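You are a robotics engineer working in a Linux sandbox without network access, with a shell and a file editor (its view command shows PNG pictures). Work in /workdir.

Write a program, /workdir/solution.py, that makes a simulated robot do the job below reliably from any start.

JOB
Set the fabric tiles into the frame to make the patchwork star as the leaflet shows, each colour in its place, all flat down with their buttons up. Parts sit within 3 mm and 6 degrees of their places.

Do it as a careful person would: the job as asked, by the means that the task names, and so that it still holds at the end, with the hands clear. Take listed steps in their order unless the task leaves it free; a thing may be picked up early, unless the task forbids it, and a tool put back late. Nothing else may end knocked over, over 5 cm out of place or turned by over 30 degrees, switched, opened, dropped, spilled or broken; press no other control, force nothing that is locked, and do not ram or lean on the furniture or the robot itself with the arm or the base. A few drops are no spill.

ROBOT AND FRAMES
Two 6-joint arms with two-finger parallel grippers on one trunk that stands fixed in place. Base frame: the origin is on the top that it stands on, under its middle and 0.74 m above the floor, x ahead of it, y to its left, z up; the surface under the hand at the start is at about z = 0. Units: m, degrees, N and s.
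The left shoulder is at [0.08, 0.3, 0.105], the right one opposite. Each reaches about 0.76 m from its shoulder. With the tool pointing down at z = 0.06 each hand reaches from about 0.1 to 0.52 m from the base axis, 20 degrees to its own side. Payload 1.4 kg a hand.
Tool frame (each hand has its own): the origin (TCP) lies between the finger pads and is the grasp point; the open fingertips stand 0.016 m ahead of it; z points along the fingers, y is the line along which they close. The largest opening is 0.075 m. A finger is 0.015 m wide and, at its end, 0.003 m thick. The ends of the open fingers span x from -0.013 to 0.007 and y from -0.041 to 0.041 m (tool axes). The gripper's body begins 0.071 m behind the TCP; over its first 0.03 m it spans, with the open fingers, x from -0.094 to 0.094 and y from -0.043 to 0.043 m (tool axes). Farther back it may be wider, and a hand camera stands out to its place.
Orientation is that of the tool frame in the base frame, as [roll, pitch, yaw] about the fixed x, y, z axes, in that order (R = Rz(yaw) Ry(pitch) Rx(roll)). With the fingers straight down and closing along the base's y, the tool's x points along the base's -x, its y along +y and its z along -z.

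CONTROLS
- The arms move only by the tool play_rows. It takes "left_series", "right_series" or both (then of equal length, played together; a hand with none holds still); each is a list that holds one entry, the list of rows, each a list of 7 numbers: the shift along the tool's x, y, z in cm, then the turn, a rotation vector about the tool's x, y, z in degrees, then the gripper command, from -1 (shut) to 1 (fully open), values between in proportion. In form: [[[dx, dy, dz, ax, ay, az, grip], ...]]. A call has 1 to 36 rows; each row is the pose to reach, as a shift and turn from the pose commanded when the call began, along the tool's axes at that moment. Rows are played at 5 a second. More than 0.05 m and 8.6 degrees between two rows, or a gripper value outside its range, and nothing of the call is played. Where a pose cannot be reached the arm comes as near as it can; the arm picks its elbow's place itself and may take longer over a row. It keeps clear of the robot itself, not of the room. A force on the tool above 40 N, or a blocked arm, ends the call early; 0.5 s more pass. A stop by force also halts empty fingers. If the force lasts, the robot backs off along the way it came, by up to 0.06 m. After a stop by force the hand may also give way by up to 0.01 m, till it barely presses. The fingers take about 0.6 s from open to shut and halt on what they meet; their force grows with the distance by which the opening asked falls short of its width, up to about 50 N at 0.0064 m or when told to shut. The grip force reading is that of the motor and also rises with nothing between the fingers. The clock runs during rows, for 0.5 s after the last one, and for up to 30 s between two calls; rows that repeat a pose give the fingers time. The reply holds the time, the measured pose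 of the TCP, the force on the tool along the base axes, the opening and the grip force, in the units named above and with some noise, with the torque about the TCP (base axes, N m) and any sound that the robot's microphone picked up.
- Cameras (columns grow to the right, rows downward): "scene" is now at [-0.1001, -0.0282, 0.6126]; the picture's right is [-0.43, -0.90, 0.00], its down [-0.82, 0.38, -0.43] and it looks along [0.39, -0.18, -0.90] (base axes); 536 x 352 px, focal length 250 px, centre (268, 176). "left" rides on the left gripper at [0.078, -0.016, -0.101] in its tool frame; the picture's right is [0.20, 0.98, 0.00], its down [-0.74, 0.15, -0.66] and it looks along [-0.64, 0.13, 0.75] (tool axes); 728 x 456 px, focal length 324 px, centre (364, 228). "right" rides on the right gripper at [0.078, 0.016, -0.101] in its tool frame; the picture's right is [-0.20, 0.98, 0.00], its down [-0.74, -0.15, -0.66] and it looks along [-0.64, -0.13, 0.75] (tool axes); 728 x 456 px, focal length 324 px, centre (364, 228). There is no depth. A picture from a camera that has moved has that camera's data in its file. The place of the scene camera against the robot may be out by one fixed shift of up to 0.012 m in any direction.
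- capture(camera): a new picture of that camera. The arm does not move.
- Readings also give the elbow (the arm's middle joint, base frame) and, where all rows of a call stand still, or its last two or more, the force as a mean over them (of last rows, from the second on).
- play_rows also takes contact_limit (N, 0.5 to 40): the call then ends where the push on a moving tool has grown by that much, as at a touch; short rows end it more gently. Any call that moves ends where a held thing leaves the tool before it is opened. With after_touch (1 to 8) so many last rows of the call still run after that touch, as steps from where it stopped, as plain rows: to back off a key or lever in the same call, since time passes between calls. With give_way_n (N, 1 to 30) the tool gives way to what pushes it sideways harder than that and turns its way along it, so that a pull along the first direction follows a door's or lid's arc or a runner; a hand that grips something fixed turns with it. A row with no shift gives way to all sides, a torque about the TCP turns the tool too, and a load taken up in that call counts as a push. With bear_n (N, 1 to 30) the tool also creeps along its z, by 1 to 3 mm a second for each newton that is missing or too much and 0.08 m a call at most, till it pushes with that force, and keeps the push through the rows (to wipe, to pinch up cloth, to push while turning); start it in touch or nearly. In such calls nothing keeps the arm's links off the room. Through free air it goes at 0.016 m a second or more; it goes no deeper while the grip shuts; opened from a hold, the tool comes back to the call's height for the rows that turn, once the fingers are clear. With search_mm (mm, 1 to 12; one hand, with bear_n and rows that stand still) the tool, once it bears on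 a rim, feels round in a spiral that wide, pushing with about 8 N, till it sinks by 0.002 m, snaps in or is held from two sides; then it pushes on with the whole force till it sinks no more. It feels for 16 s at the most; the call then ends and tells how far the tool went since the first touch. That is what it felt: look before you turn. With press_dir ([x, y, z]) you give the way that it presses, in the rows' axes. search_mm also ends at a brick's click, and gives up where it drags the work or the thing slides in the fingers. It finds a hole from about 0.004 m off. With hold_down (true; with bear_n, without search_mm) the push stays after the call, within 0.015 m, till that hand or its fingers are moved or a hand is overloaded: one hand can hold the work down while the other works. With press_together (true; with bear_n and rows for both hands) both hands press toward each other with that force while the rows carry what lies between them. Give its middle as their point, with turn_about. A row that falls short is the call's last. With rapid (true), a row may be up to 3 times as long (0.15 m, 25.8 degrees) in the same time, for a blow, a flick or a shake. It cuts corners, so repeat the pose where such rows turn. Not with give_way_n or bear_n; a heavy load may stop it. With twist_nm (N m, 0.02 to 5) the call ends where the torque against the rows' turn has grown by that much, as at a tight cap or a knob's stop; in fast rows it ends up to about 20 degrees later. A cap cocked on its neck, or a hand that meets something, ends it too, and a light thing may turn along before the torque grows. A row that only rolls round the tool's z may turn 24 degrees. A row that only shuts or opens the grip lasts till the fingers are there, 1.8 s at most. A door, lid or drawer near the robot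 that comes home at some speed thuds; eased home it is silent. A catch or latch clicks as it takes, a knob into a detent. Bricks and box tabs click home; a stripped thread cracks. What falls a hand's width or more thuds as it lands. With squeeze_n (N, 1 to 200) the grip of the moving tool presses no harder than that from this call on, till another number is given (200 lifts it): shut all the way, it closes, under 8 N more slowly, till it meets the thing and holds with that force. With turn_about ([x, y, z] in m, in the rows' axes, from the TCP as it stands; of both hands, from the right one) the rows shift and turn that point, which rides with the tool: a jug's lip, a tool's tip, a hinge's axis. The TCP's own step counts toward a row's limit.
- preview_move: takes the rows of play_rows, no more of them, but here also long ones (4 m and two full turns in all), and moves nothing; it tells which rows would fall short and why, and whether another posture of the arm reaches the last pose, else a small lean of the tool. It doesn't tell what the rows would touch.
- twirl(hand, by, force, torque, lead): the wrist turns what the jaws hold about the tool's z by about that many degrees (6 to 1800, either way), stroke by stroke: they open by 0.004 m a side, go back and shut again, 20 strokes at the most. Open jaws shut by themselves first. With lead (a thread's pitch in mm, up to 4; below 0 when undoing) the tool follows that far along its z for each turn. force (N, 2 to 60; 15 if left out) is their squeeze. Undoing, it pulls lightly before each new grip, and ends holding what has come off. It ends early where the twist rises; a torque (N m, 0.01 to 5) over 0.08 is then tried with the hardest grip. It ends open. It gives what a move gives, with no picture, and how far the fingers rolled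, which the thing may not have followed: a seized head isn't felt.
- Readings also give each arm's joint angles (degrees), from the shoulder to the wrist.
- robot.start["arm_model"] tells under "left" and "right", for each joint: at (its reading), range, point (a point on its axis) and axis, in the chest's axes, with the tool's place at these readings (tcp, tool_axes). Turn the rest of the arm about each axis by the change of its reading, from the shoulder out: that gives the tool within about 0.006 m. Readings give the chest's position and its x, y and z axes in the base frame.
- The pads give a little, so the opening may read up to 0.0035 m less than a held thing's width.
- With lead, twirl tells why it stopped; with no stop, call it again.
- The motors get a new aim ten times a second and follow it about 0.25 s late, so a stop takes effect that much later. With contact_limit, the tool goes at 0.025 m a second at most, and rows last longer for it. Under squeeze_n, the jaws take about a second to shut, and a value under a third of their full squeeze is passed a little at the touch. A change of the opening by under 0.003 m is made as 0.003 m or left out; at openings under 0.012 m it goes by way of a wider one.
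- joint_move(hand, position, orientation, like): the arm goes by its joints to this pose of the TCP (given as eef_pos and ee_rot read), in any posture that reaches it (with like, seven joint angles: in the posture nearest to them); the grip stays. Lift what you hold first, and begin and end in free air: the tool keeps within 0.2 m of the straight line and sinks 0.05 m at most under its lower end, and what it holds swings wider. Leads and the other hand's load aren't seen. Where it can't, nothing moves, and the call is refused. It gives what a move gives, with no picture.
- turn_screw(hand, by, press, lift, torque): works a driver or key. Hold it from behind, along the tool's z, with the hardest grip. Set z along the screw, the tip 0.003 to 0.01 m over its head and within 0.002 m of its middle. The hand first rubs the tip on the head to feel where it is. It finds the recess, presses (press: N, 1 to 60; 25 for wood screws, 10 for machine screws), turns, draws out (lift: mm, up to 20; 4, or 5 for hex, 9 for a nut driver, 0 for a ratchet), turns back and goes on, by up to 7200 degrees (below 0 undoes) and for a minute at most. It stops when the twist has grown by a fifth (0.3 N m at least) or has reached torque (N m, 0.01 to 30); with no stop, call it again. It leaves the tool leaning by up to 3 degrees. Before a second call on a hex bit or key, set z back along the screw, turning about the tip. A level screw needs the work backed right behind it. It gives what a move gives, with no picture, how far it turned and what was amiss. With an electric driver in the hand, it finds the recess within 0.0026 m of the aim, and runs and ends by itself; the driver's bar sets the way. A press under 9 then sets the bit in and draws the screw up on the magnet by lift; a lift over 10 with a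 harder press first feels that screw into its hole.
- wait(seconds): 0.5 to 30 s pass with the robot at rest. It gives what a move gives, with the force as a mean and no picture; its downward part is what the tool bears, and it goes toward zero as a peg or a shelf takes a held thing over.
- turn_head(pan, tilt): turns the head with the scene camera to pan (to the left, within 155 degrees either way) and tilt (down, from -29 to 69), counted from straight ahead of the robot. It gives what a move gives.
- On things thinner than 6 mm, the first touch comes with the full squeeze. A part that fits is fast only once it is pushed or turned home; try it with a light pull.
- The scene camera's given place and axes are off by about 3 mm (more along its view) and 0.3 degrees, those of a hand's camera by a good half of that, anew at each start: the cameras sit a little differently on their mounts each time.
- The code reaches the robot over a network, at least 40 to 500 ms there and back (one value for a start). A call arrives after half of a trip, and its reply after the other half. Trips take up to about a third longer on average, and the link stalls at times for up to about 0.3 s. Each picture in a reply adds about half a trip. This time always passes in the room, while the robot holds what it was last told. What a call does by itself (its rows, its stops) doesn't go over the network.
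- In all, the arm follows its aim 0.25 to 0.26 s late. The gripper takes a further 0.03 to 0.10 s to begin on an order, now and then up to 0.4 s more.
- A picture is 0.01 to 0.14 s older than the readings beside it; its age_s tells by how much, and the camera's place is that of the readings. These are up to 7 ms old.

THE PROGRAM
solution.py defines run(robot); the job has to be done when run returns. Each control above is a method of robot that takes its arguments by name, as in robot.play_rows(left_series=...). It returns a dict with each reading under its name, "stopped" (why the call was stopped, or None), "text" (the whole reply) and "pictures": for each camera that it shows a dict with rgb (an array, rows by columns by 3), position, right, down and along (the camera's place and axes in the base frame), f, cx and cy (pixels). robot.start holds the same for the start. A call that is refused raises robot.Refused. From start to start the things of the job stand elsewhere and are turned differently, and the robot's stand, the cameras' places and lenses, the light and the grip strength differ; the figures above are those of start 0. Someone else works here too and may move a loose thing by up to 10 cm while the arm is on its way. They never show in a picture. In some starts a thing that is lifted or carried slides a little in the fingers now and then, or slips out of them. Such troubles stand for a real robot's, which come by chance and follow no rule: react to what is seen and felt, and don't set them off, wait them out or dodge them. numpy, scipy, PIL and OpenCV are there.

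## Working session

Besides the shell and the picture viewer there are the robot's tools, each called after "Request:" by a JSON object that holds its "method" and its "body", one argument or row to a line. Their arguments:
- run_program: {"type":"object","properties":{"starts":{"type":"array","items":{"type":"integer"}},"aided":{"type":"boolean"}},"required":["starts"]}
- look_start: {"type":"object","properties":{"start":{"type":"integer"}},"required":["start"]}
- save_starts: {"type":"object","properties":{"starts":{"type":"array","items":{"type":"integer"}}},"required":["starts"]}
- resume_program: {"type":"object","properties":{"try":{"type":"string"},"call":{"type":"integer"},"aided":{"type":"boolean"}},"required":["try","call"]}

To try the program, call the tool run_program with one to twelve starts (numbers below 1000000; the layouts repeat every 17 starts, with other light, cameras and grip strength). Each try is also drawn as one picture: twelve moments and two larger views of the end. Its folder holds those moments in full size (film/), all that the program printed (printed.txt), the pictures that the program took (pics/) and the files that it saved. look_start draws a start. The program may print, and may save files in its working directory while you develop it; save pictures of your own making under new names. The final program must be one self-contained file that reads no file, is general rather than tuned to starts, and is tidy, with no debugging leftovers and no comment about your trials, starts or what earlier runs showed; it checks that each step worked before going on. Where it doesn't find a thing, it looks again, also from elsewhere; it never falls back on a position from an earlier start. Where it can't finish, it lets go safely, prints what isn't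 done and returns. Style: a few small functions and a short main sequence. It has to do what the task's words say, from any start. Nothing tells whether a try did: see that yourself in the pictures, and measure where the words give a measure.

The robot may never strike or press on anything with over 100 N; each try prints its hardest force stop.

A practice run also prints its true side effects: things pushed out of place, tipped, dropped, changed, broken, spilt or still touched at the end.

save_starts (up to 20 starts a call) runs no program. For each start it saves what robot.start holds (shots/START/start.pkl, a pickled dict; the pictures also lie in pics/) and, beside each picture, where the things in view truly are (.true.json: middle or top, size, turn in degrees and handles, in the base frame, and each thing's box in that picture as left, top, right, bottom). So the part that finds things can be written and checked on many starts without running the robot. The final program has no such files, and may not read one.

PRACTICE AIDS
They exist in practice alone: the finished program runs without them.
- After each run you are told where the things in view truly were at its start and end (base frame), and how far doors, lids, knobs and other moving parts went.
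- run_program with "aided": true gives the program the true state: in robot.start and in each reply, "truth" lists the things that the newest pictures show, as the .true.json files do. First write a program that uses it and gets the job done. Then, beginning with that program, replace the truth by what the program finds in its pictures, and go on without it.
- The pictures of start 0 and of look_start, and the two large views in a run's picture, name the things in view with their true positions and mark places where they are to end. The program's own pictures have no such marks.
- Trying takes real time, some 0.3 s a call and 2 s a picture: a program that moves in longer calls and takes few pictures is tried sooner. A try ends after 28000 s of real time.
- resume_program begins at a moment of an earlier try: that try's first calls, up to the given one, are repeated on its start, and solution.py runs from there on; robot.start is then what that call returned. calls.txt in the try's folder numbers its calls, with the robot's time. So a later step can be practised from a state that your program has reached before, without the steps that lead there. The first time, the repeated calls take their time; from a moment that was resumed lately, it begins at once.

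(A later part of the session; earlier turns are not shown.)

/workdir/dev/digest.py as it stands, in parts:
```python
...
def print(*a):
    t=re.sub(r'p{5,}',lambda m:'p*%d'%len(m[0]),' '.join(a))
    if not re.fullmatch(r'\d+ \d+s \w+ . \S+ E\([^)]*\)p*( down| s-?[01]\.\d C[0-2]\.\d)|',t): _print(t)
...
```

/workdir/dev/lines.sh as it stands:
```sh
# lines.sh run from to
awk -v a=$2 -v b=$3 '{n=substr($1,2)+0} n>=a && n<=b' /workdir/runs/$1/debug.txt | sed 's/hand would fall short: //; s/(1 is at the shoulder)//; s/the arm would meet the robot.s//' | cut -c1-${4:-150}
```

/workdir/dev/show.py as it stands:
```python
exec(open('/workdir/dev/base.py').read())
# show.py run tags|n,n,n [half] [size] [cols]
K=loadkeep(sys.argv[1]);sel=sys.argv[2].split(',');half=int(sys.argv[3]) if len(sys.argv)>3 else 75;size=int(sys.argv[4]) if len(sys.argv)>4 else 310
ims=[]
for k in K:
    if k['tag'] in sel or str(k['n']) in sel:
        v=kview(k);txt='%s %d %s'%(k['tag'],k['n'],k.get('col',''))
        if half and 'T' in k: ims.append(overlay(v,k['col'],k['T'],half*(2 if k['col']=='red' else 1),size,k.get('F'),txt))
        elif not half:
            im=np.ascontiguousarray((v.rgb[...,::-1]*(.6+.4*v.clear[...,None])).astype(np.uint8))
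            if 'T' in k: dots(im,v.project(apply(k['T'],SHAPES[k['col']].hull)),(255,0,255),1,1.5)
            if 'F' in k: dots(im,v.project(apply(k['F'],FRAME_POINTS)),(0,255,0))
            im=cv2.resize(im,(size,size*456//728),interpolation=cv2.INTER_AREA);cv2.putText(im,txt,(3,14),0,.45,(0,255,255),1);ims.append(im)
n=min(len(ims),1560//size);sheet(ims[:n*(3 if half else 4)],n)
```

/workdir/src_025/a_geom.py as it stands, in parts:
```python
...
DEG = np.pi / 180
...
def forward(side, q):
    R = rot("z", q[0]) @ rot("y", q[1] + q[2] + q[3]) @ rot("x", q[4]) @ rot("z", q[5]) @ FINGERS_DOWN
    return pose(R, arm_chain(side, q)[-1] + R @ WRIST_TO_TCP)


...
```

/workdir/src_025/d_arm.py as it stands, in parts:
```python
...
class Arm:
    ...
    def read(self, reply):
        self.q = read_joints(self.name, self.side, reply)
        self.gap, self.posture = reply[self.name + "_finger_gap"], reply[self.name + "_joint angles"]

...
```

Request:
{"method": "run_program", "body": {
  "starts": [102,103,104,105,106,107,108,109,110,111,112,113],
  "aided": true
}}

```text
start 102: the program ran to its end; ended at 1999 s after 1287 calls; force stops 1, the hardest at 40 N; side effects: none; picture: runs/025_start102/film.png
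truly, at the start (base frame, m): patchwork frame middle [0.371, -0.202, 0.009], turned 90.0 degrees; large square tile middle [0.424, -0.018, 0.02], turned -43.0 degrees; large triangle tile middle [0.524, 0.193, 0.019], turned 20.0 degrees; small triangle tile middle [0.111, 0.168, 0.012], turned 82.0 degrees; small triangle tile middle [0.308, 0.058, 0.02], turned 121.0 degrees; small square tile middle [0.316, -0.052, 0.02], turned -91.0 degrees; large triangle tile middle [0.427, 0.225, 0.02], turned 80.0 degrees; small triangle tile middle [0.173, -0.066, 0.012], turned 73.0 degrees; small triangle tile middle [0.119, 0.023, 0.012], turned -150.0 degrees; small square tile middle [0.24, 0.085, 0.02], turned -85.0 degrees; large triangle tile middle [0.419, -0.377, 0.02], turned 164.0 degrees; small triangle tile middle [0.304, -0.435, 0.02], turned 145.0 degrees; small triangle tile middle [0.231, -0.611, 0.02], turned -120.0 degrees; small square tile middle [0.411, -0.645, 0.019], turned -163.0 degrees; large triangle tile middle [0.316, -0.516, 0.02], turned 143.0 degrees; small triangle tile middle [0.051, -0.538, 0.012], turned -161.0 degrees
truly, at the end (base frame, m): patchwork frame middle [0.372, -0.202, 0.009], turned 90.0 degrees; large square tile middle [0.372, -0.202, 0.022], turned -90.0 degrees; large triangle tile middle [0.46, -0.201, 0.022], turned -45.0 degrees; small triangle tile middle [0.347, -0.137, 0.022], turned 1.0 degrees; small triangle tile middle [0.307, -0.177, 0.022], turned -179.0 degrees; small square tile middle [0.302, -0.134, 0.022], turned -89.0 degrees; large triangle tile middle [0.372, -0.115, 0.022], turned 46.0 degrees; small triangle tile middle [0.437, -0.177, 0.022], turned -90.0 degrees; small triangle tile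 middle [0.398, -0.136, 0.022], turned 92.0 degrees; small square tile middle [0.441, -0.271, 0.022], turned -89.0 degrees; large triangle tile middle [0.372, -0.291, 0.022], turned -135.0 degrees; small triangle tile middle [0.399, -0.27, 0.022], turned -180.0 degrees; small triangle tile middle [0.347, -0.268, 0.022], turned -90.0 degrees; small square tile middle [0.441, -0.133, 0.022], turned -89.0 degrees; large triangle tile middle [0.284, -0.202, 0.022], turned 135.0 degrees; small triangle tile middle [0.381, -0.271, 0.029], turned 157.0 degrees
Tiles not in place: 1 teal.

start 103: the program ran to its end; ended at 1237 s after 624 calls; force stops 0; side effects: none; picture: runs/025_start103/film.png
truly, at the start (base frame, m): patchwork frame middle [0.339, 0.15, 0.009], turned -89.0 degrees; large square tile middle [0.365, 0.346, 0.02], turned -154.0 degrees; large triangle tile middle [0.508, 0.502, 0.02], turned 81.0 degrees; small triangle tile middle [0.149, 0.301, 0.012], turned 88.0 degrees; small triangle tile middle [0.316, 0.438, 0.02], turned -96.0 degrees; small square tile middle [0.375, 0.517, 0.02], turned -133.0 degrees; large triangle tile middle [0.395, 0.604, 0.016], turned 7.0 degrees; small triangle tile middle [0.118, 0.527, 0.012], turned 129.0 degrees; small triangle tile middle [0.291, 0.537, 0.02], turned 153.0 degrees; small square tile middle [0.223, 0.401, 0.02], turned -124.0 degrees; large triangle tile middle [0.48, -0.016, 0.02], turned -177.0 degrees; small triangle tile middle [0.042, -0.126, 0.012], turned 112.0 degrees; small triangle tile middle [0.112, 0.022, 0.012], turned 123.0 degrees; small square tile middle [0.451, -0.085, 0.02], turned 114.0 degrees; large triangle tile middle [0.432, -0.269,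 0.02], turned 169.0 degrees; small triangle tile middle [0.29, -0.155, 0.02], turned -19.0 degrees
truly, at the end (base frame, m): patchwork frame middle [0.339, 0.15, 0.009], turned -89.0 degrees; large square tile middle [0.339, 0.151, 0.022], turned -179.0 degrees; large triangle tile middle [0.428, 0.152, 0.022], turned -44.0 degrees; small triangle tile middle [0.312, 0.216, 0.022], turned 0.0 degrees; small triangle tile middle [0.315, 0.084, 0.022], turned -89.0 degrees; small square tile middle [0.269, 0.218, 0.022], turned -178.0 degrees; large triangle tile middle [0.338, 0.238, 0.022], turned 46.0 degrees; small triangle tile middle [0.366, 0.085, 0.022], turned -178.0 degrees; small triangle tile middle [0.405, 0.125, 0.022], turned 2.0 degrees; small square tile middle [0.407, 0.22, 0.022], turned -180.0 degrees; large triangle tile middle [0.252, 0.148, 0.022], turned 136.0 degrees; small triangle tile middle [0.404, 0.177, 0.022], turned -88.0 degrees; small triangle tile middle [0.273, 0.175, 0.022], turned -179.0 degrees; small square tile middle [0.271, 0.081, 0.022], turned 91.0 degrees; large triangle tile middle [0.341, 0.062, 0.022], turned -134.0 degrees; small triangle tile middle [0.274, 0.124, 0.022], turned 91.0 degrees
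The star is complete.

start 104: the program ran to its end; ended at 1176 s after 705 calls; force stops 0; side effects: none; picture: runs/025_start104/film.png
truly, at the start (base frame, m): patchwork frame middle [0.296, -0.204, 0.009], turned -93.0 degrees; large square tile middle [0.445, 0.01, 0.02], turned -84.0 degrees; large triangle tile middle [0.499, 0.12, 0.02], turned -17.0 degrees; small triangle tile middle [0.317, 0.194, 0.02], turned -83.0 degrees; small triangle tile middle [0.243, 0.076, 0.02], turned 21.0 degrees; small square tile middle [0.344, -0.037, 0.02], turned -168.0 degrees; large triangle tile middle [0.389, 0.201, 0.02], turned -170.0 degrees; small triangle tile middle [0.209, -0.01, 0.02], turned 39.0 degrees; small triangle tile middle [0.162, 0.216, 0.012], turned 103.0 degrees; small square tile middle [0.117, 0.06, 0.012], turned -113.0 degrees; large triangle tile middle [0.453, -0.397, 0.02], turned -30.0 degrees; small triangle tile middle [0.317, -0.597, 0.02], turned -90.0 degrees; small square tile middle [0.35, -0.476, 0.02], turned 31.0 degrees; large triangle tile middle [0.45, -0.538, 0.02], turned -164.0 degrees; small triangle tile middle [0.167, -0.479, 0.012], turned -175.0 degrees; small triangle tile middle [0.085, -0.526, 0.012], turned -157.0 degrees
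truly, at the end (base frame, m): patchwork frame middle [0.296, -0.204, 0.009], turned -93.0 degrees; large square tile middle [0.296, -0.204, 0.022], turned -3.0 degrees; large triangle tile middle [0.299, -0.116, 0.022], turned 42.0 degrees; small triangle tile middle [0.318, -0.27, 0.022], turned 177.0 degrees; small triangle tile middle [0.324, -0.139, 0.022], turned 88.0 degrees; small square tile middle [0.367, -0.138, 0.022], turned 177.0 degrees; large triangle tile middle [0.292, -0.291, 0.022], turned -137.0 degrees; small triangle tile middle [0.272, -0.137, 0.022], turned -2.0 degrees; small triangle tile middle [0.36, -0.232, 0.022], turned -3.0 degrees; small square tile middle [0.361, -0.275, 0.022], turned 178.0 degrees; large triangle tile middle [0.383, -0.207, 0.022], turned -47.0 degrees; small triangle tile middle [0.363, -0.181, 0.022], turned -93.0 degrees; small triangle tile middle [0.267, -0.268, 0.022], turned -92.0 degrees; small square tile middle [0.223, -0.269, 0.022], turned -2.0 degrees; large triangle tile middle [0.208, -0.199, 0.022], turned 133.0 degrees; small triangle tile middle [0.228, -0.227, 0.022], turned 88.0 degrees
The star is complete.

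start 105: the program ran to its end; ended at 1091 s after 657 calls; force stops 0; side effects: none; picture: runs/025_start105/film.png
truly, at the start (base frame, m): patchwork frame middle [0.323, 0.1, 0.009], turned 82.0 degrees; large square tile middle [0.445, 0.31, 0.02], turned -84.0 degrees; large triangle tile middle [0.515, 0.447, 0.022], turned 173.0 degrees; small triangle tile middle [0.091, 0.456, 0.012], turned -112.0 degrees; small triangle tile middle [0.298, 0.436, 0.02], turned 37.0 degrees; small square tile middle [0.321, 0.322, 0.02], turned -77.0 degrees; large triangle tile middle [0.427, 0.49, 0.02], turned -13.0 degrees; small triangle tile middle [0.158, 0.224, 0.012], turned 135.0 degrees; small triangle tile middle [0.258, 0.516, 0.02], turned 110.0 degrees; small square tile middle [0.216, 0.365, 0.02], turned -81.0 degrees; large triangle tile middle [0.429, -0.085, 0.02], turned -53.0 degrees; small triangle tile middle [0.317, -0.086, 0.02], turned -84.0 degrees; small triangle tile middle [0.317, -0.297, 0.02], turned -90.0 degrees; small square tile middle [0.348, -0.162, 0.02], turned 67.0 degrees; large triangle tile middle [0.474, -0.339, 0.022], turned 73.0 degrees; small triangle tile middle [0.184, -0.25, 0.015], turned 99.0 degrees
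truly, at the end (base frame, m): patchwork frame middle [0.323, 0.1, 0.009], turned 82.0 degrees; large square tile middle [0.323, 0.1, 0.022], turned -98.0 degrees; large triangle tile middle [0.335, 0.187, 0.022], turned 37.0 degrees; small triangle tile middle [0.392, 0.116, 0.022], turned -98.0 degrees; small triangle tile middle [0.261, 0.134, 0.022], turned 172.0 degrees; small square tile middle [0.402, 0.158, 0.022], turned -98.0 degrees; large triangle tile middle [0.41, 0.087, 0.022], turned -53.0 degrees; small triangle tile middle [0.307, 0.168, 0.022], turned -8.0 degrees; small triangle tile middle [0.384, 0.065, 0.022], turned -8.0 degrees; small square tile middle [0.265, 0.178, 0.022], turned 172.0 degrees; large triangle tile middle [0.236, 0.114, 0.022], turned 127.0 degrees; small triangle tile middle [0.339, 0.031, 0.022], turned 172.0 degrees; small triangle tile middle [0.288, 0.038, 0.022], turned -99.0 degrees; small square tile middle [0.245, 0.042, 0.022], turned 82.0 degrees; large triangle tile middle [0.311, 0.014, 0.022], turned -143.0 degrees; small triangle tile middle [0.254, 0.083, 0.022], turned 81.0 degrees
The star is complete.

start 106: the program ran to its end; ended at 1216 s after 679 calls; force stops 0; side effects: none; picture: runs/025_start106/film.png
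truly, at the start (base frame, m): patchwork frame middle [0.319, 0.005, 0.009], turned -85.0 degrees; large square tile middle [0.415, 0.198, 0.02], turned 162.0 degrees; large triangle tile middle [0.499, 0.414, 0.02], turned -139.0 degrees; small triangle tile middle [0.317, 0.394, 0.02], turned -83.0 degrees; small triangle tile middle [0.266, 0.317, 0.02], turned 54.0 degrees; small square tile middle [0.325, 0.185, 0.02], turned -88.0 degrees; large triangle tile middle [0.409, 0.363, 0.02], turned 91.0 degrees; small triangle tile middle [0.224, 0.168, 0.02], turned -107.0 degrees; small square tile middle [0.191, 0.252, 0.017], turned 71.0 degrees; large triangle tile middle [0.481, -0.207, 0.02], turned -170.0 degrees; small triangle tile middle [0.156, -0.312, 0.012], turned -121.0 degrees; small square tile middle [0.383, -0.246, 0.02], turned -117.0 degrees; large triangle tile middle [0.358, -0.397, 0.02], turned 20.0 degrees; small triangle tile middle [0.296, -0.321, 0.02], turned -164.0 degrees; small triangle tile middle [0.143, -0.206, 0.012], turned 162.0 degrees; small square tile middle [0.282, -0.434, 0.02], turned 177.0 degrees
truly, at the end (base frame, m): patchwork frame middle [0.319, 0.005, 0.009], turned -85.0 degrees; large square tile middle [0.32, 0.005, 0.022], turned 95.0 degrees; large triangle tile middle [0.232, -0.003, 0.022], turned 140.0 degrees; small triangle tile middle [0.289, 0.068, 0.022], turned 5.0 degrees; small triangle tile middle [0.339, 0.073, 0.022], turned 95.0 degrees; small square tile middle [0.244, 0.067, 0.022], turned -85.0 degrees; large triangle tile middle [0.312, 0.091, 0.022], turned 50.0 degrees; small triangle tile middle [0.384, 0.037, 0.022], turned -85.0 degrees; small triangle tile middle [0.387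, -0.016, 0.022], turned 5.0 degrees; small square tile middle [0.382, 0.079, 0.022], turned 5.0 degrees; large triangle tile middle [0.326, -0.082, 0.022], turned -130.0 degrees; small triangle tile middle [0.256, -0.026, 0.022], turned 94.0 degrees; small triangle tile middle [0.299, -0.063, 0.022], turned -86.0 degrees; small square tile middle [0.255, -0.07, 0.022], turned -86.0 degrees; large triangle tile middle [0.406, 0.011, 0.022], turned -40.0 degrees; small triangle tile middle [0.349, -0.058, 0.022], turned -175.0 degrees
The star is complete.

start 107: the program ran to its end; ended at 1236 s after 731 calls; force stops 0; side effects: none; picture: runs/025_start107/film.png
truly, at the start (base frame, m): patchwork frame middle [0.363, 0.001, 0.009], turned -3.0 degrees; large square tile middle [0.445, 0.21, 0.02], turned -84.0 degrees; large triangle tile middle [0.541, 0.318, 0.014], turned -32.0 degrees; small triangle tile middle [0.317, 0.394, 0.02], turned -83.0 degrees; small triangle tile middle [0.298, 0.279, 0.02], turned 108.0 degrees; small square tile middle [0.325, 0.185, 0.02], turned -88.0 degrees; large triangle tile middle [0.368, 0.319, 0.02], turned 167.0 degrees; small triangle tile middle [0.245, 0.361, 0.02], turned -47.0 degrees; small triangle tile middle [0.132, 0.109, 0.012], turned 123.0 degrees; small square tile middle [0.148, 0.29, 0.012], turned -41.0 degrees; large triangle tile middle [0.361, -0.208, 0.02], turned 159.0 degrees; small triangle tile middle [0.067, -0.149, 0.012], turned 81.0 degrees; small square tile middle [0.305, -0.445, 0.019], turned -165.0 degrees; large triangle tile middle [0.493, -0.388, 0.02], turned -179.0 degrees; small triangle tile middle [0.278, -0.31, 0.02], turned -116.0 degrees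; small triangle tile middle [0.283, -0.154, 0.02], turned 47.0 degrees
truly, at the end (base frame, m): patchwork frame middle [0.363, 0.001, 0.009], turned -3.0 degrees; large square tile middle [0.363, 0.001, 0.022], turned -92.0 degrees; large triangle tile middle [0.452, -0.004, 0.022], turned -48.0 degrees; small triangle tile middle [0.431, 0.025, 0.022], turned -92.0 degrees; small triangle tile middle [0.299, 0.031, 0.022], turned 177.0 degrees; small square tile middle [0.299, 0.074, 0.022], turned -93.0 degrees; large triangle tile middle [0.367, 0.088, 0.022], turned 42.0 degrees; small triangle tile middle [0.341, 0.069, 0.022], turned -3.0 degrees; small triangle tile middle [0.393, 0.067, 0.022], turned 87.0 degrees; small square tile middle [0.292, -0.065, 0.022], turned 88.0 degrees; large triangle tile middle [0.359, -0.085, 0.022], turned -138.0 degrees; small triangle tile middle [0.386, -0.066, 0.022], turned 177.0 degrees; small triangle tile middle [0.334, -0.063, 0.022], turned -93.0 degrees; small square tile middle [0.429, -0.071, 0.022], turned 178.0 degrees; large triangle tile middle [0.276, 0.006, 0.022], turned 133.0 degrees; small triangle tile middle [0.297, -0.021, 0.022], turned 87.0 degrees
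The star is complete.

start 108: the program ran to its end; ended at 1177 s after 675 calls; force stops 0; side effects: none; picture: runs/025_start108/film.png
truly, at the start (base frame, m): patchwork frame middle [0.286, -0.219, 0.009], turned -89.0 degrees; large square tile middle [0.445, 0.01, 0.02], turned -84.0 degrees; large triangle tile middle [0.521, 0.197, 0.02], turned -93.0 degrees; small triangle tile middle [0.257, -0.039, 0.02], turned 49.0 degrees; small triangle tile middle [0.295, 0.118, 0.02], turned -1.0 degrees; small square tile middle [0.341, -0.035, 0.02], turned -15.0 degrees; large triangle tile middle [0.402, 0.109, 0.02], turned 113.0 degrees; small triangle tile middle [0.093, -0.075, 0.012], turned -89.0 degrees; small triangle tile middle [0.158, 0.193, 0.012], turned -125.0 degrees; small square tile middle [0.106, 0.101, 0.012], turned 150.0 degrees; large triangle tile middle [0.408, -0.39, 0.02], turned 174.0 degrees; small triangle tile middle [0.185, -0.408, 0.016], turned -100.0 degrees; small triangle tile middle [0.295, -0.412, 0.02], turned 70.0 degrees; small square tile middle [0.433, -0.551, 0.02], turned -101.0 degrees; large triangle tile middle [0.454, -0.664, 0.016], turned -87.0 degrees; small triangle tile middle [0.248, -0.54, 0.02], turned 13.0 degrees
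truly, at the end (base frame, m): patchwork frame middle [0.286, -0.219, 0.009], turned -89.0 degrees; large square tile middle [0.286, -0.22, 0.022], turned -179.0 degrees; large triangle tile middle [0.198, -0.221, 0.022], turned 136.0 degrees; small triangle tile middle [0.258, -0.152, 0.022], turned 1.0 degrees; small triangle tile middle [0.311, -0.153, 0.022], turned 91.0 degrees; small square tile middle [0.353, -0.148, 0.022], turned 1.0 degrees; large triangle tile middle [0.285, -0.132, 0.022], turned 46.0 degrees; small triangle tile middle [0.313, -0.285, 0.022], turned -179.0 degrees; small triangle tile middle [0.261, -0.285, 0.022], turned -89.0 degrees; small square tile middle [0.356, -0.287, 0.022], turned 2.0 degrees; large triangle tile middle [0.287, -0.307, 0.022], turned -134.0 degrees; small triangle tile middle [0.351, -0.193, 0.022], turned -90.0 degrees; small triangle tile middle [0.219, -0.194, 0.022], turned -179.0 degrees; small square tile middle [0.216, -0.151, 0.022], turned 1.0 degrees; large triangle tile middle [0.374, -0.217, 0.022], turned -44.0 degrees; small triangle tile middle [0.221, -0.246, 0.022], turned 92.0 degrees
The star is complete.

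start 109: the program ran to its end; ended at 1323 s after 750 calls; force stops 0; side effects: none; picture: runs/025_start109/film.png
truly, at the start (base frame, m): patchwork frame middle [0.369, 0.084, 0.009], turned 4.0 degrees; large square tile middle [0.431, 0.268, 0.02], turned 96.0 degrees; large triangle tile middle [0.514, 0.406, 0.022], turned 157.0 degrees; small triangle tile middle [0.293, 0.379, 0.02], turned 89.0 degrees; small square tile middle [0.24, 0.544, 0.017], turned 81.0 degrees; large triangle tile middle [0.482, 0.531, 0.02], turned -36.0 degrees; small triangle tile middle [0.248, 0.262, 0.02], turned 36.0 degrees; small triangle tile middle [0.14, 0.225, 0.012], turned 157.0 degrees; large triangle tile middle [0.427, -0.084, 0.02], turned -165.0 degrees; small triangle tile middle [0.299, -0.141, 0.02], turned 144.0 degrees; small triangle tile middle [0.259, -0.308, 0.02], turned 69.0 degrees; small square tile middle [0.346, -0.349, 0.018], turned 128.0 degrees; large triangle tile middle [0.474, -0.37, 0.011], turned -125.0 degrees; small triangle tile middle [0.239, -0.149, 0.02], turned -171.0 degrees; small triangle tile middle [0.201, -0.076, 0.02], turned 157.0 degrees; small square tile middle [0.189, -0.281, 0.017], turned -73.0 degrees
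truly, at the end (base frame, m): patchwork frame middle [0.369, 0.084, 0.009], turned 4.0 degrees; large square tile middle [0.369, 0.085, 0.022], turned 94.0 degrees; large triangle tile middle [0.282, 0.078, 0.022], turned 139.0 degrees; small triangle tile middle [0.435, 0.115, 0.022], turned -86.0 degrees; small triangle tile middle [0.436, 0.064, 0.022], turned 4.0 degrees; small square tile middle [0.433, 0.157, 0.022], turned 4.0 degrees; large triangle tile middle [0.362, 0.172, 0.022], turned 49.0 degrees; small triangle tile middle [0.339, 0.149, 0.022], turned 4.0 degrees; small triangle tile middle [0.302, 0.106, 0.022], turned -176.0 degrees; small square tile middle [0.295, 0.148, 0.022], turned 95.0 degrees; large triangle tile middle [0.457, 0.09, 0.022], turned -41.0 degrees; small triangle tile middle [0.306, 0.055, 0.022], turned 94.0 degrees; small triangle tile middle [0.391, 0.152, 0.022], turned 96.0 degrees; small square tile middle [0.305, 0.011, 0.022], turned -175.0 degrees; large triangle tile middle [0.375, -0.004, 0.022], turned -131.0 degrees; small triangle tile middle [0.399, 0.02, 0.022], turned -175.0 degrees
The star is complete.

start 110: the program ran to its end; ended at 1512 s after 801 calls; force stops 0; side effects: none; picture: runs/025_start110/film.png
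truly, at the start (base frame, m): patchwork frame middle [0.327, -0.225, 0.009], turned -87.0 degrees; large square tile middle [0.445, 0.01, 0.02], turned -84.0 degrees; large triangle tile middle [0.47, 0.117, 0.02], turned 1.0 degrees; small triangle tile middle [0.297, 0.154, 0.02], turned -134.0 degrees; small triangle tile middle [0.3, 0.043, 0.02], turned -50.0 degrees; small square tile middle [0.325, -0.015, 0.02], turned -88.0 degrees; large triangle tile middle [0.389, 0.131, 0.02], turned 30.0 degrees; small triangle tile middle [0.175, -0.07, 0.016], turned -84.0 degrees; small triangle tile middle [0.207, 0.192, 0.02], turned 78.0 degrees; small square tile middle [0.201, 0.089, 0.02], turned 97.0 degrees; large triangle tile middle [0.474, -0.385, 0.02], turned -11.0 degrees; small triangle tile middle [0.135, -0.594, 0.012], turned -169.0 degrees; small square tile middle [0.348, -0.49, 0.02], turned -119.0 degrees; large triangle tile middle [0.428, -0.568, 0.02], turned -71.0 degrees; small triangle tile middle [0.241, -0.477, 0.02], turned 27.0 degrees; small triangle tile middle [0.267, -0.402, 0.02], turned 23.0 degrees
truly, at the end (base frame, m): patchwork frame middle [0.327, -0.225, 0.009], turned -87.0 degrees; large square tile middle [0.327, -0.226, 0.022], turned 3.0 degrees; large triangle tile middle [0.239, -0.231, 0.022], turned 138.0 degrees; small triangle tile middle [0.356, -0.289, 0.022], turned -177.0 degrees; small triangle tile middle [0.305, -0.292, 0.022], turned -86.0 degrees; small square tile middle [0.4, -0.29, 0.022], turned -175.0 degrees; large triangle tile middle [0.322, -0.138, 0.022], turned 48.0 degrees; small triangle tile middle [0.262, -0.254, 0.022], turned 93.0 degrees; small triangle tile middle [0.394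, -0.247, 0.022], turned 3.0 degrees; small square tile middle [0.392, -0.153, 0.022], turned 93.0 degrees; large triangle tile middle [0.414, -0.22, 0.022], turned -42.0 degrees; small triangle tile middle [0.391, -0.196, 0.022], turned -86.0 degrees; small triangle tile middle [0.348, -0.158, 0.022], turned 93.0 degrees; small square tile middle [0.261, -0.298, 0.022], turned -87.0 degrees; large triangle tile middle [0.33, -0.313, 0.022], turned -132.0 degrees; small triangle tile middle [0.298, -0.16, 0.022], turned 3.0 degrees
The star is complete.

start 111: the program ran to its end; ended at 1159 s after 692 calls; force stops 0; side effects: none; picture: runs/025_start111/film.png
truly, at the start (base frame, m): patchwork frame middle [0.261, -0.201, 0.009], turned -100.0 degrees; large square tile middle [0.445, 0.01, 0.02], turned -84.0 degrees; large triangle tile middle [0.524, 0.111, 0.019], turned 44.0 degrees; small triangle tile middle [0.305, 0.03, 0.02], turned 72.0 degrees; small triangle tile middle [0.285, 0.101, 0.02], turned -93.0 degrees; small square tile middle [0.51, 0.235, 0.019], turned -125.0 degrees; large triangle tile middle [0.397, 0.129, 0.02], turned -126.0 degrees; small triangle tile middle [0.232, -0.032, 0.02], turned 24.0 degrees; small triangle tile middle [0.19, 0.172, 0.016], turned 167.0 degrees; small square tile middle [0.129, 0.069, 0.012], turned 130.0 degrees; large triangle tile middle [0.424, -0.379, 0.02], turned 138.0 degrees; small triangle tile middle [0.304, -0.392, 0.02], turned -85.0 degrees; small triangle tile middle [0.256, -0.599, 0.02], turned 105.0 degrees; small square tile middle [0.386, -0.59, 0.02], turned -153.0 degrees; large triangle tile middle [0.333, -0.478, 0.02], turned -171.0 degrees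; small square tile middle [0.116, -0.462, 0.012], turned 94.0 degrees
truly, at the end (base frame, m): patchwork frame middle [0.261, -0.201, 0.009], turned -100.0 degrees; large square tile middle [0.261, -0.201, 0.022], turned -100.0 degrees; large triangle tile middle [0.347, -0.216, 0.022], turned -55.0 degrees; small triangle tile middle [0.248, -0.131, 0.022], turned -10.0 degrees; small triangle tile middle [0.322, -0.239, 0.022], turned -9.0 degrees; small square tile middle [0.206, -0.121, 0.022], turned 170.0 degrees; large triangle tile middle [0.277, -0.115, 0.022], turned 35.0 degrees; small triangle tile middle [0.33, -0.188, 0.022], turned -100.0 degrees; small triangle tile middle [0.297, -0.141, 0.022], turned 81.0 degrees; small square tile middle [0.341, -0.145, 0.022], turned 81.0 degrees; large triangle tile middle [0.174, -0.184, 0.022], turned 125.0 degrees; small triangle tile middle [0.191, -0.215, 0.022], turned 81.0 degrees; small triangle tile middle [0.201, -0.165, 0.022], turned 170.0 degrees; small square tile middle [0.317, -0.281, 0.022], turned -99.0 degrees; large triangle tile middle [0.245, -0.288, 0.022], turned -145.0 degrees; small triangle tile middle [0.275, -0.271, 0.022], turned 171.0 degrees
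The star is complete.

start 112: the program ran to its end; ended at 1216 s after 737 calls; force stops 0; side effects: none; picture: runs/025_start112/film.png
truly, at the start (base frame, m): patchwork frame middle [0.27, 0.104, 0.009], turned 91.0 degrees; large square tile middle [0.455, 0.286, 0.02], turned 166.0 degrees; large triangle tile middle [0.506, 0.45, 0.02], turned 58.0 degrees; small triangle tile middle [0.185, 0.452, 0.016], turned -177.0 degrees; small triangle tile middle [0.316, 0.388, 0.02], turned -96.0 degrees; small square tile middle [0.335, 0.278, 0.02], turned 84.0 degrees; large triangle tile middle [0.4, 0.445, 0.02], turned 16.0 degrees; small triangle tile middle [0.195, 0.322, 0.018], turned -3.0 degrees; small square tile middle [0.22, 0.385, 0.02], turned 64.0 degrees; large triangle tile middle [0.475, -0.033, 0.017], turned 7.0 degrees; small triangle tile middle [0.16, -0.048, 0.012], turned -91.0 degrees; small triangle tile middle [0.317, -0.297, 0.02], turned -90.0 degrees; small square tile middle [0.423, -0.176, 0.02], turned -72.0 degrees; large triangle tile middle [0.483, -0.3, 0.02], turned 68.0 degrees; small triangle tile middle [0.176, -0.231, 0.012], turned -14.0 degrees; small triangle tile middle [0.236, -0.293, 0.02], turned 69.0 degrees
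truly, at the end (base frame, m): patchwork frame middle [0.27, 0.104, 0.009], turned 91.0 degrees; large square tile middle [0.27, 0.105, 0.022], turned 91.0 degrees; large triangle tile middle [0.268, 0.192, 0.022], turned 47.0 degrees; small triangle tile middle [0.298, 0.039, 0.022], turned -180.0 degrees; small triangle tile middle [0.294, 0.171, 0.022], turned 90.0 degrees; small square tile middle [0.338, 0.175, 0.022], turned 92.0 degrees; large triangle tile middle [0.182, 0.103, 0.022], turned 137.0 degrees; small triangle tile middle [0.336, 0.131, 0.022], turned -89.0 degrees; small triangle tile middle [0.203, 0.129, 0.022], turned -179.0 degrees; small square tile middle [0.2, 0.173, 0.022], turned 1.0 degrees; large triangle tile middle [0.358, 0.107, 0.022], turned -43.0 degrees; small triangle tile middle [0.243, 0.17, 0.022], turned 2.0 degrees; small triangle tile middle [0.336, 0.079, 0.022], turned 1.0 degrees; small square tile middle [0.202, 0.035, 0.022], turned -89.0 degrees; large triangle tile middle [0.272, 0.017, 0.022], turned -134.0 degrees; small triangle tile middle [0.205, 0.076, 0.022], turned 91.0 degrees
The star is complete.

start 113: the program ran to its end; ended at 1244 s after 778 calls; force stops 0; side effects: none; picture: runs/025_start113/film.png
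truly, at the start (base frame, m): patchwork frame middle [0.289, -0.203, 0.009], turned -95.0 degrees; large square tile middle [0.445, 0.01, 0.02], turned -84.0 degrees; large triangle tile middle [0.509, 0.127, 0.022], turned 107.0 degrees; small triangle tile middle [0.305, 0.174, 0.02], turned 18.0 degrees; small triangle tile middle [0.112, 0.036, 0.012], turned -85.0 degrees; small square tile middle [0.354, 0.056, 0.02], turned 60.0 degrees; large triangle tile middle [0.4, 0.198, 0.02], turned -36.0 degrees; small triangle tile middle [0.161, -0.027, 0.012], turned -136.0 degrees; small triangle tile middle [0.25, 0.019, 0.02], turned 29.0 degrees; small square tile middle [0.24, 0.085, 0.02], turned -85.0 degrees; large triangle tile middle [0.458, -0.21, 0.012], turned 160.0 degrees; small triangle tile middle [0.216, -0.592, 0.02], turned -161.0 degrees; small square tile middle [0.428, -0.459, 0.02], turned 65.0 degrees; large triangle tile middle [0.523, -0.484, 0.019], turned 90.0 degrees; small triangle tile middle [0.186, -0.481, 0.016], turned -176.0 degrees; small triangle tile middle [0.126, -0.582, 0.012], turned -141.0 degrees
truly, at the end (base frame, m): patchwork frame middle [0.289, -0.203, 0.009], turned -95.0 degrees; large square tile middle [0.288, -0.202, 0.022], turned 175.0 degrees; large triangle tile middle [0.376, -0.211, 0.022], turned -50.0 degrees; small triangle tile middle [0.268, -0.135, 0.022], turned -5.0 degrees; small triangle tile middle [0.225, -0.17, 0.022], turned 174.0 degrees; small square tile middle [0.363, -0.14, 0.022], turned 85.0 degrees; large triangle tile middle [0.297, -0.116, 0.022], turned 40.0 degrees; small triangle tile middle [0.308, -0.271, 0.022], turned 175.0 degrees; small triangle tile middle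 [0.351, -0.233, 0.022], turned -5.0 degrees; small square tile middle [0.35, -0.277, 0.022], turned -95.0 degrees; large triangle tile middle [0.28, -0.289, 0.022], turned -140.0 degrees; small triangle tile middle [0.357, -0.184, 0.022], turned -95.0 degrees; small triangle tile middle [0.256, -0.266, 0.022], turned -94.0 degrees; small square tile middle [0.226, -0.127, 0.022], turned 175.0 degrees; large triangle tile middle [0.201, -0.194, 0.022], turned 131.0 degrees; small triangle tile middle [0.22, -0.222, 0.022], turned 85.0 degrees
The star is complete.
```

```bash
cd /workdir; python3 dev/digest.py '025_*' | cut -c1-190 | head -90
```

```text
## /workdir/runs/025_start102
 FRAME GAUGE left 2.48 GAUGE right 1.52
190 292s teal r 0.3,-0.43 E(37 .98 1) s-0.5 X208:['stopped in row 2 (right hand): the force on R208:stopped in row 2 (right hand): the
213 326s teal r 0.3,-0.43
216 329s teal r 0.22,-0.44 E(45 .97 0) s-21.1 s-20.9 C3.6? E(5 .43 5|21 .83 49) REOPENED
268 404s teal r 0.39,-0.27 E(9 .52 5|26 .88 48) s-19.0 s-17.4 C2.6
325 492s teal r 0.42,-0.28
364 552s teal r 0.42,-0.26
628 964s cream r 0.43,-0.36 E(54 .99 2) s-4.4 s-4.6 W.54 C1.8
662 1021s cream r 0.04,-0.19
666 1030s cream r 0.2,-0.05 E(-4 .14 3|-3 .10 21|-1 .20 115)
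678 1043s cream r 0.1,-0.44 E(0 .21 5|0 .30 5|0 .28 112)
751 1168s blue r 0.31,-0.04 E(35 .81 2) W.55 s-0.7 C0.9
777 1205s blue r 0.4,-0.64 E(33 .82 11|33 .83 11) W.30 s-0.6 C1.4
811 1261s blue r 0.11,-0.52 E(46 .98 1) s-0.7 C1.0 Ib3:1/1.5 W.57 C1.4 It3:3/12.1 C25.6 REOPENED
862 1345s teal r 0.42,-0.26 E(32 .83 0|35 .87 0) s-21.2 s-20.9 C7.2? E(4 .42 5|21 .83 48) REOPENED
923 1434s teal r 0.39,-0.27 E(15 .66 1|33 .94 48) s-18.4 s-18.4 X970:the arm can't take that pose from this postur R970:a pose was out of reach X974:the arm can't take that pose from this po
976 1520s teal r 0.39,-0.26 E(11 .57 1|12 .60 1|30 .86 64) air down
1005 1572s teal r 0.28,0.02 E(28 .84 1) W.57 W.58 s-20.5 W.59 s-20.7 W.60 C2.2
## /workdir/runs/025_start103
 FRAME GAUGE right 2.61 GAUGE left 1.18
119 222s teal l 0.04,-0.12 E(22 .78 0|23 .79 0) SLIP s-0.1 C1.4
154 301s teal l 0.14,0.28 E(31 .97 0)p*5 s-1.1 C1.3
228 440s yellow l 0.26,-0.04 E(21 .92 1) SLIP s0.7 C2.2
417 814s cream l 0.1,0.08
420 823s cream l 0.01,0.05
## /workdir/runs/025_start104
 FRAME GAUGE left 0.43 GAUGE right 2.33
288 463s yellow r 0.14,-0.03 E(23 .94 2) SLIP s-1.2 C1.7
489 802s cream r 0.29,0.07 E(63 .94 0) SLIP s0.7 C1.0
615 1011s blue r 0.12,0.06 E(42 .98 0) SLIP s0.6 C1.2
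667 1100s blue r 0.33,-0.48 E(39 .84 2) SLIP s-0.8 C0.9
## /workdir/runs/025_start105
 FRAME GAUGE right 0.67 GAUGE left -0.63
124 188s teal r 0.19,-0.25 E(25 .87 13|25 .84 13) SLIP s-1.8 C1.4
## /workdir/runs/025_start106
 FRAME GAUGE right 2.99 GAUGE left 1.05
154 258s teal r 0.16,-0.3 E(30 1.00 1)p*5 s-1.6 C2.4
296 509s yellow l 0.2,0.36 E(7 .56 14|21 .78 22) s-2.0 C1.4
403 713s cream l 0.42,0.35 E(57 .97 0) s-0.9 W.60 C1.3
496 870s cream r 0.12,-0.08
499 876s cream l 0.08,0.01
504 889s cream l 0.31,0.06
630 1117s blue r 0.27,-0.43 E(43 .86 3) s0.4 C1.4 It0:3/5.0 C1.3
## /workdir/runs/025_start107
 FRAME GAUGE right 2.69 GAUGE left 0.54
164 264s teal l 0.29,0.41 E(39 .95 2) s-7.9 s-5.6 C8.9 REOPENED
424 704s cream r 0.49,-0.37 E(54 .93 1) s-0.9 C3.1
560 932s blue l 0.31,0.18 E(43 .89 0) s-0.6 C3.5
684 1134s blue r 0.2,-0.42 E(40 .91 15|39 .90 15) W.60 s-0.6 C1.3
## /workdir/runs/025_start108
 FRAME GAUGE left 0.61 GAUGE right 0.38
377 642s cream r 0.41,-0.36 E(54 .99 2) SLIP s0.4 C0.8
491 842s cream r 0.08,-0.06
494 846s cream r 0.27,-0.04
## /workdir/runs/025_start109
 FRAME GAUGE right 2.21 GAUGE left 2.96
96 156s teal l 0.24,0.25
129 206s teal r 0.23,-0.15 E(36 .85 2) W.83 s-0.4 W.88 C1.1
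231 380s yellow r 0.2,-0.08 E(24 .86 1) s-4.8 s-5.9 C8.7 REOPENED
307 514s yellow r 0.26,-0.32 E(20 .80 1) s-6.5 s-7.6 C8.8 REOPENED
509 876s cream r 0.46,-0.36 E(49 .85 20|51 .86 21) SLIP s0.6 C1.6
632 1104s blue r 0.19,-0.28 E(37 .89 12|40 .93 12) W.70 W.67 s-0.9 C1.0
## /workdir/runs/025_start110
 FRAME GAUGE left 2.10 GAUGE right 1.27
151 270s teal r 0.18,-0.06 E(0 .29 1|4 .49 56|19 .89 111)p*7 air down
553 1026s cream r 0.15,-0.1 E(52 1.00 0) SLIP s1.4 C1.6
587 1090s cream l 0.49,0.1
592 1101s cream r 0.52,-0.4 E(1 .37 5|10 .54 16|4 .55 125)
664 1241s blue r 0.2,0.09 E(34 .81 13|33 .80 13) s-4.0 s-3.5 C9.6 REOPENED
759 1427s blue r 0.32,-0.49 E(51 .92 0) s-0.3 C1.1 C2.0
## /workdir/runs/025_start111
 FRAME GAUGE left 0.10 GAUGE right 0.21
449 735s cream l 0.38,0.15 E(55 .97 1) SLIP s-5.2 s1.9 C1.3
515 857s cream r 0.52,-0.03
648 1077s blue r 0.11,-0.46 E(44 .96 2) SLIP s1.0 C1.2 Iy2:2/4.1 C1.4
## /workdir/runs/025_start112
 FRAME GAUGE right 1.66 GAUGE left 0.97
92 149s teal l 0.2,0.31 E(10 .61 15|25 .88 23) X113:the arm would meet the robot's body; short by R113:a pose was out of reach
118 191s teal l 0.2,0.31 E(15 .68 22|23 .79 24)p*5 X144:the arm would meet the robot's body; short by R144:a pose was out of reach
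149 237s teal l 0.2,0.31 E(8 .61 13|24 .84 25)pp X162:the arm would meet the robot's body; short by R162:a pose was out of reach
167 266s teal l 0.2,0.31 E(5 .49 12|25 .81 25)pppp R190:the fingers hold only the button's
195 305s teal l 0.2,0.31 E(3 .45 15|22 .86 29)p*5 down
478 772s cream r 0.47,-0.32 E(47 .93 2) s-2.4 C1.2
## /workdir/runs/025_start113
 FRAME GAUGE left 1.47 GAUGE right 2.96
66 98s red r 0.45,0.01 E(60 .94 0) X81:['stopped in row 7 (right hand): the held thi R81:stopped in row 7 (right hand): the
88 134s red r 0.3,-0.2 E(51 .88 0|49 .87 0) SLIP s-0.2 C1.5
377 574s yellow r 0.22,-0.59 E(26 .90 2) SLIP s-0.6 C2.8
554 862s cream r 0.17,-0.02
```

```bash
cd /workdir; sh dev/lines.sh 025_start102 202 214 170; sed -n '205,211p' runs/025_start102/calls.txt | cut -c1-260; python3 - <<'EOF'
exec(open('/workdir/dev/base.py').read())
for n,side,(a0,q0),aims,q in pickle.load(open('/workdir/runs/025_start102/rec.pkl','rb')):
    if 205<=n<=211: print(n,'aim',forward(side,aims[-1])[:3,3]*1000,'at',forward(side,q)[:3,3]*1000,q/DEG)
EOF
python3 dev/show.py 025_start102 204,227,229,231,233,235,237,239 0 520
```

```text
[204 313] load 0.79 0.44 11 [-0.1   0.2   0.03] [-0.03 -0.02  0.38] 0.013
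[204 313] load 0.79 0.45 12 [-0.35  0.15  0.34] [-0.06  0.27  0.41] 0.013
[204 313] frame 0.73 of 317, 0.71 [-0.62 -0.15 -0.38 -0.15  0.    0.05] 
[204 313] align [-0.12  0.3   6.01  0.33 -0.01 -0.81] [ 0.36  0.87  0.55 -0.34 -0.52  0.67]
[205 316] touch 24.1 got 16.5 [-0.08 -0.31 -7.58  0.18  0.02 -0.17] [4.5, -0.3, 7.8]
[205 316] sunk -0.5 vs true [-0.2 -0.6  0. ] yaw 0 tilt 0/0 F[0.371, -0.202] 90.0
[208 319] TEXT play_rows ['stopped in row 2 (right hand): the force on the tool passed its limit at 40 N (the readings are from after the stop); the commanded pose is now
[208 319] raise stopped in row 2 (right hand): the force on the tool passed its limit at 40 N (the readings are from after the stop); the commanded pose is now the measur
[208 319] TROUBLE stopped in row 2 (right hand): the force on the tool passed its limit at 40 N (the readings are from after the stop); the commanded pose is now the meas
[213 326] ===== teal right [ 0.3  -0.43  0.02]
205 316.4 s play_rows
206 317.1 s play_rows
207 318.1 s play_rows
208 318.9 s play_rows
209 319.7 s play_rows
210 320.9 s play_rows
211 322.2 s play_rows
205 aim [ 400.05 -257.72   23.03] at [ 402.86 -257.68   37.64] [  9.25  25.27   3.21 -30.69   1.13  22.17]
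206 aim [ 401.82 -257.68   31.78] at [ 402.62 -257.74   38.17] [  9.21  25.19   3.2  -30.59   1.21  22.19]
207 aim [ 401.82 -257.68   31.78] at [ 404.31 -259.83   38.43] [  9.18  25.21   3.11 -30.8    0.52  22.4 ]
208 aim [ 405.73 -257.04   67.95] at [ 404.76 -260.48   39.1 ] [  9.11  25.19   2.98 -30.71   0.41  22.39]
209 aim [ 404.76 -260.48   39.1 ] at [ 404.76 -260.48   39.1 ] [  9.11  25.19   2.98 -30.71   0.41  22.39]
210 aim [ 404.76 -260.48   39.1 ] at [ 404.79 -259.94   39.11] [  9.2   25.2    2.97 -30.72   0.4   22.39]
211 aim [ 406.77 -260.16   68.37] at [ 403.17 -260.88   56.24] [  9.09  24.26   0.38 -26.91   0.4   22.4 ]
```

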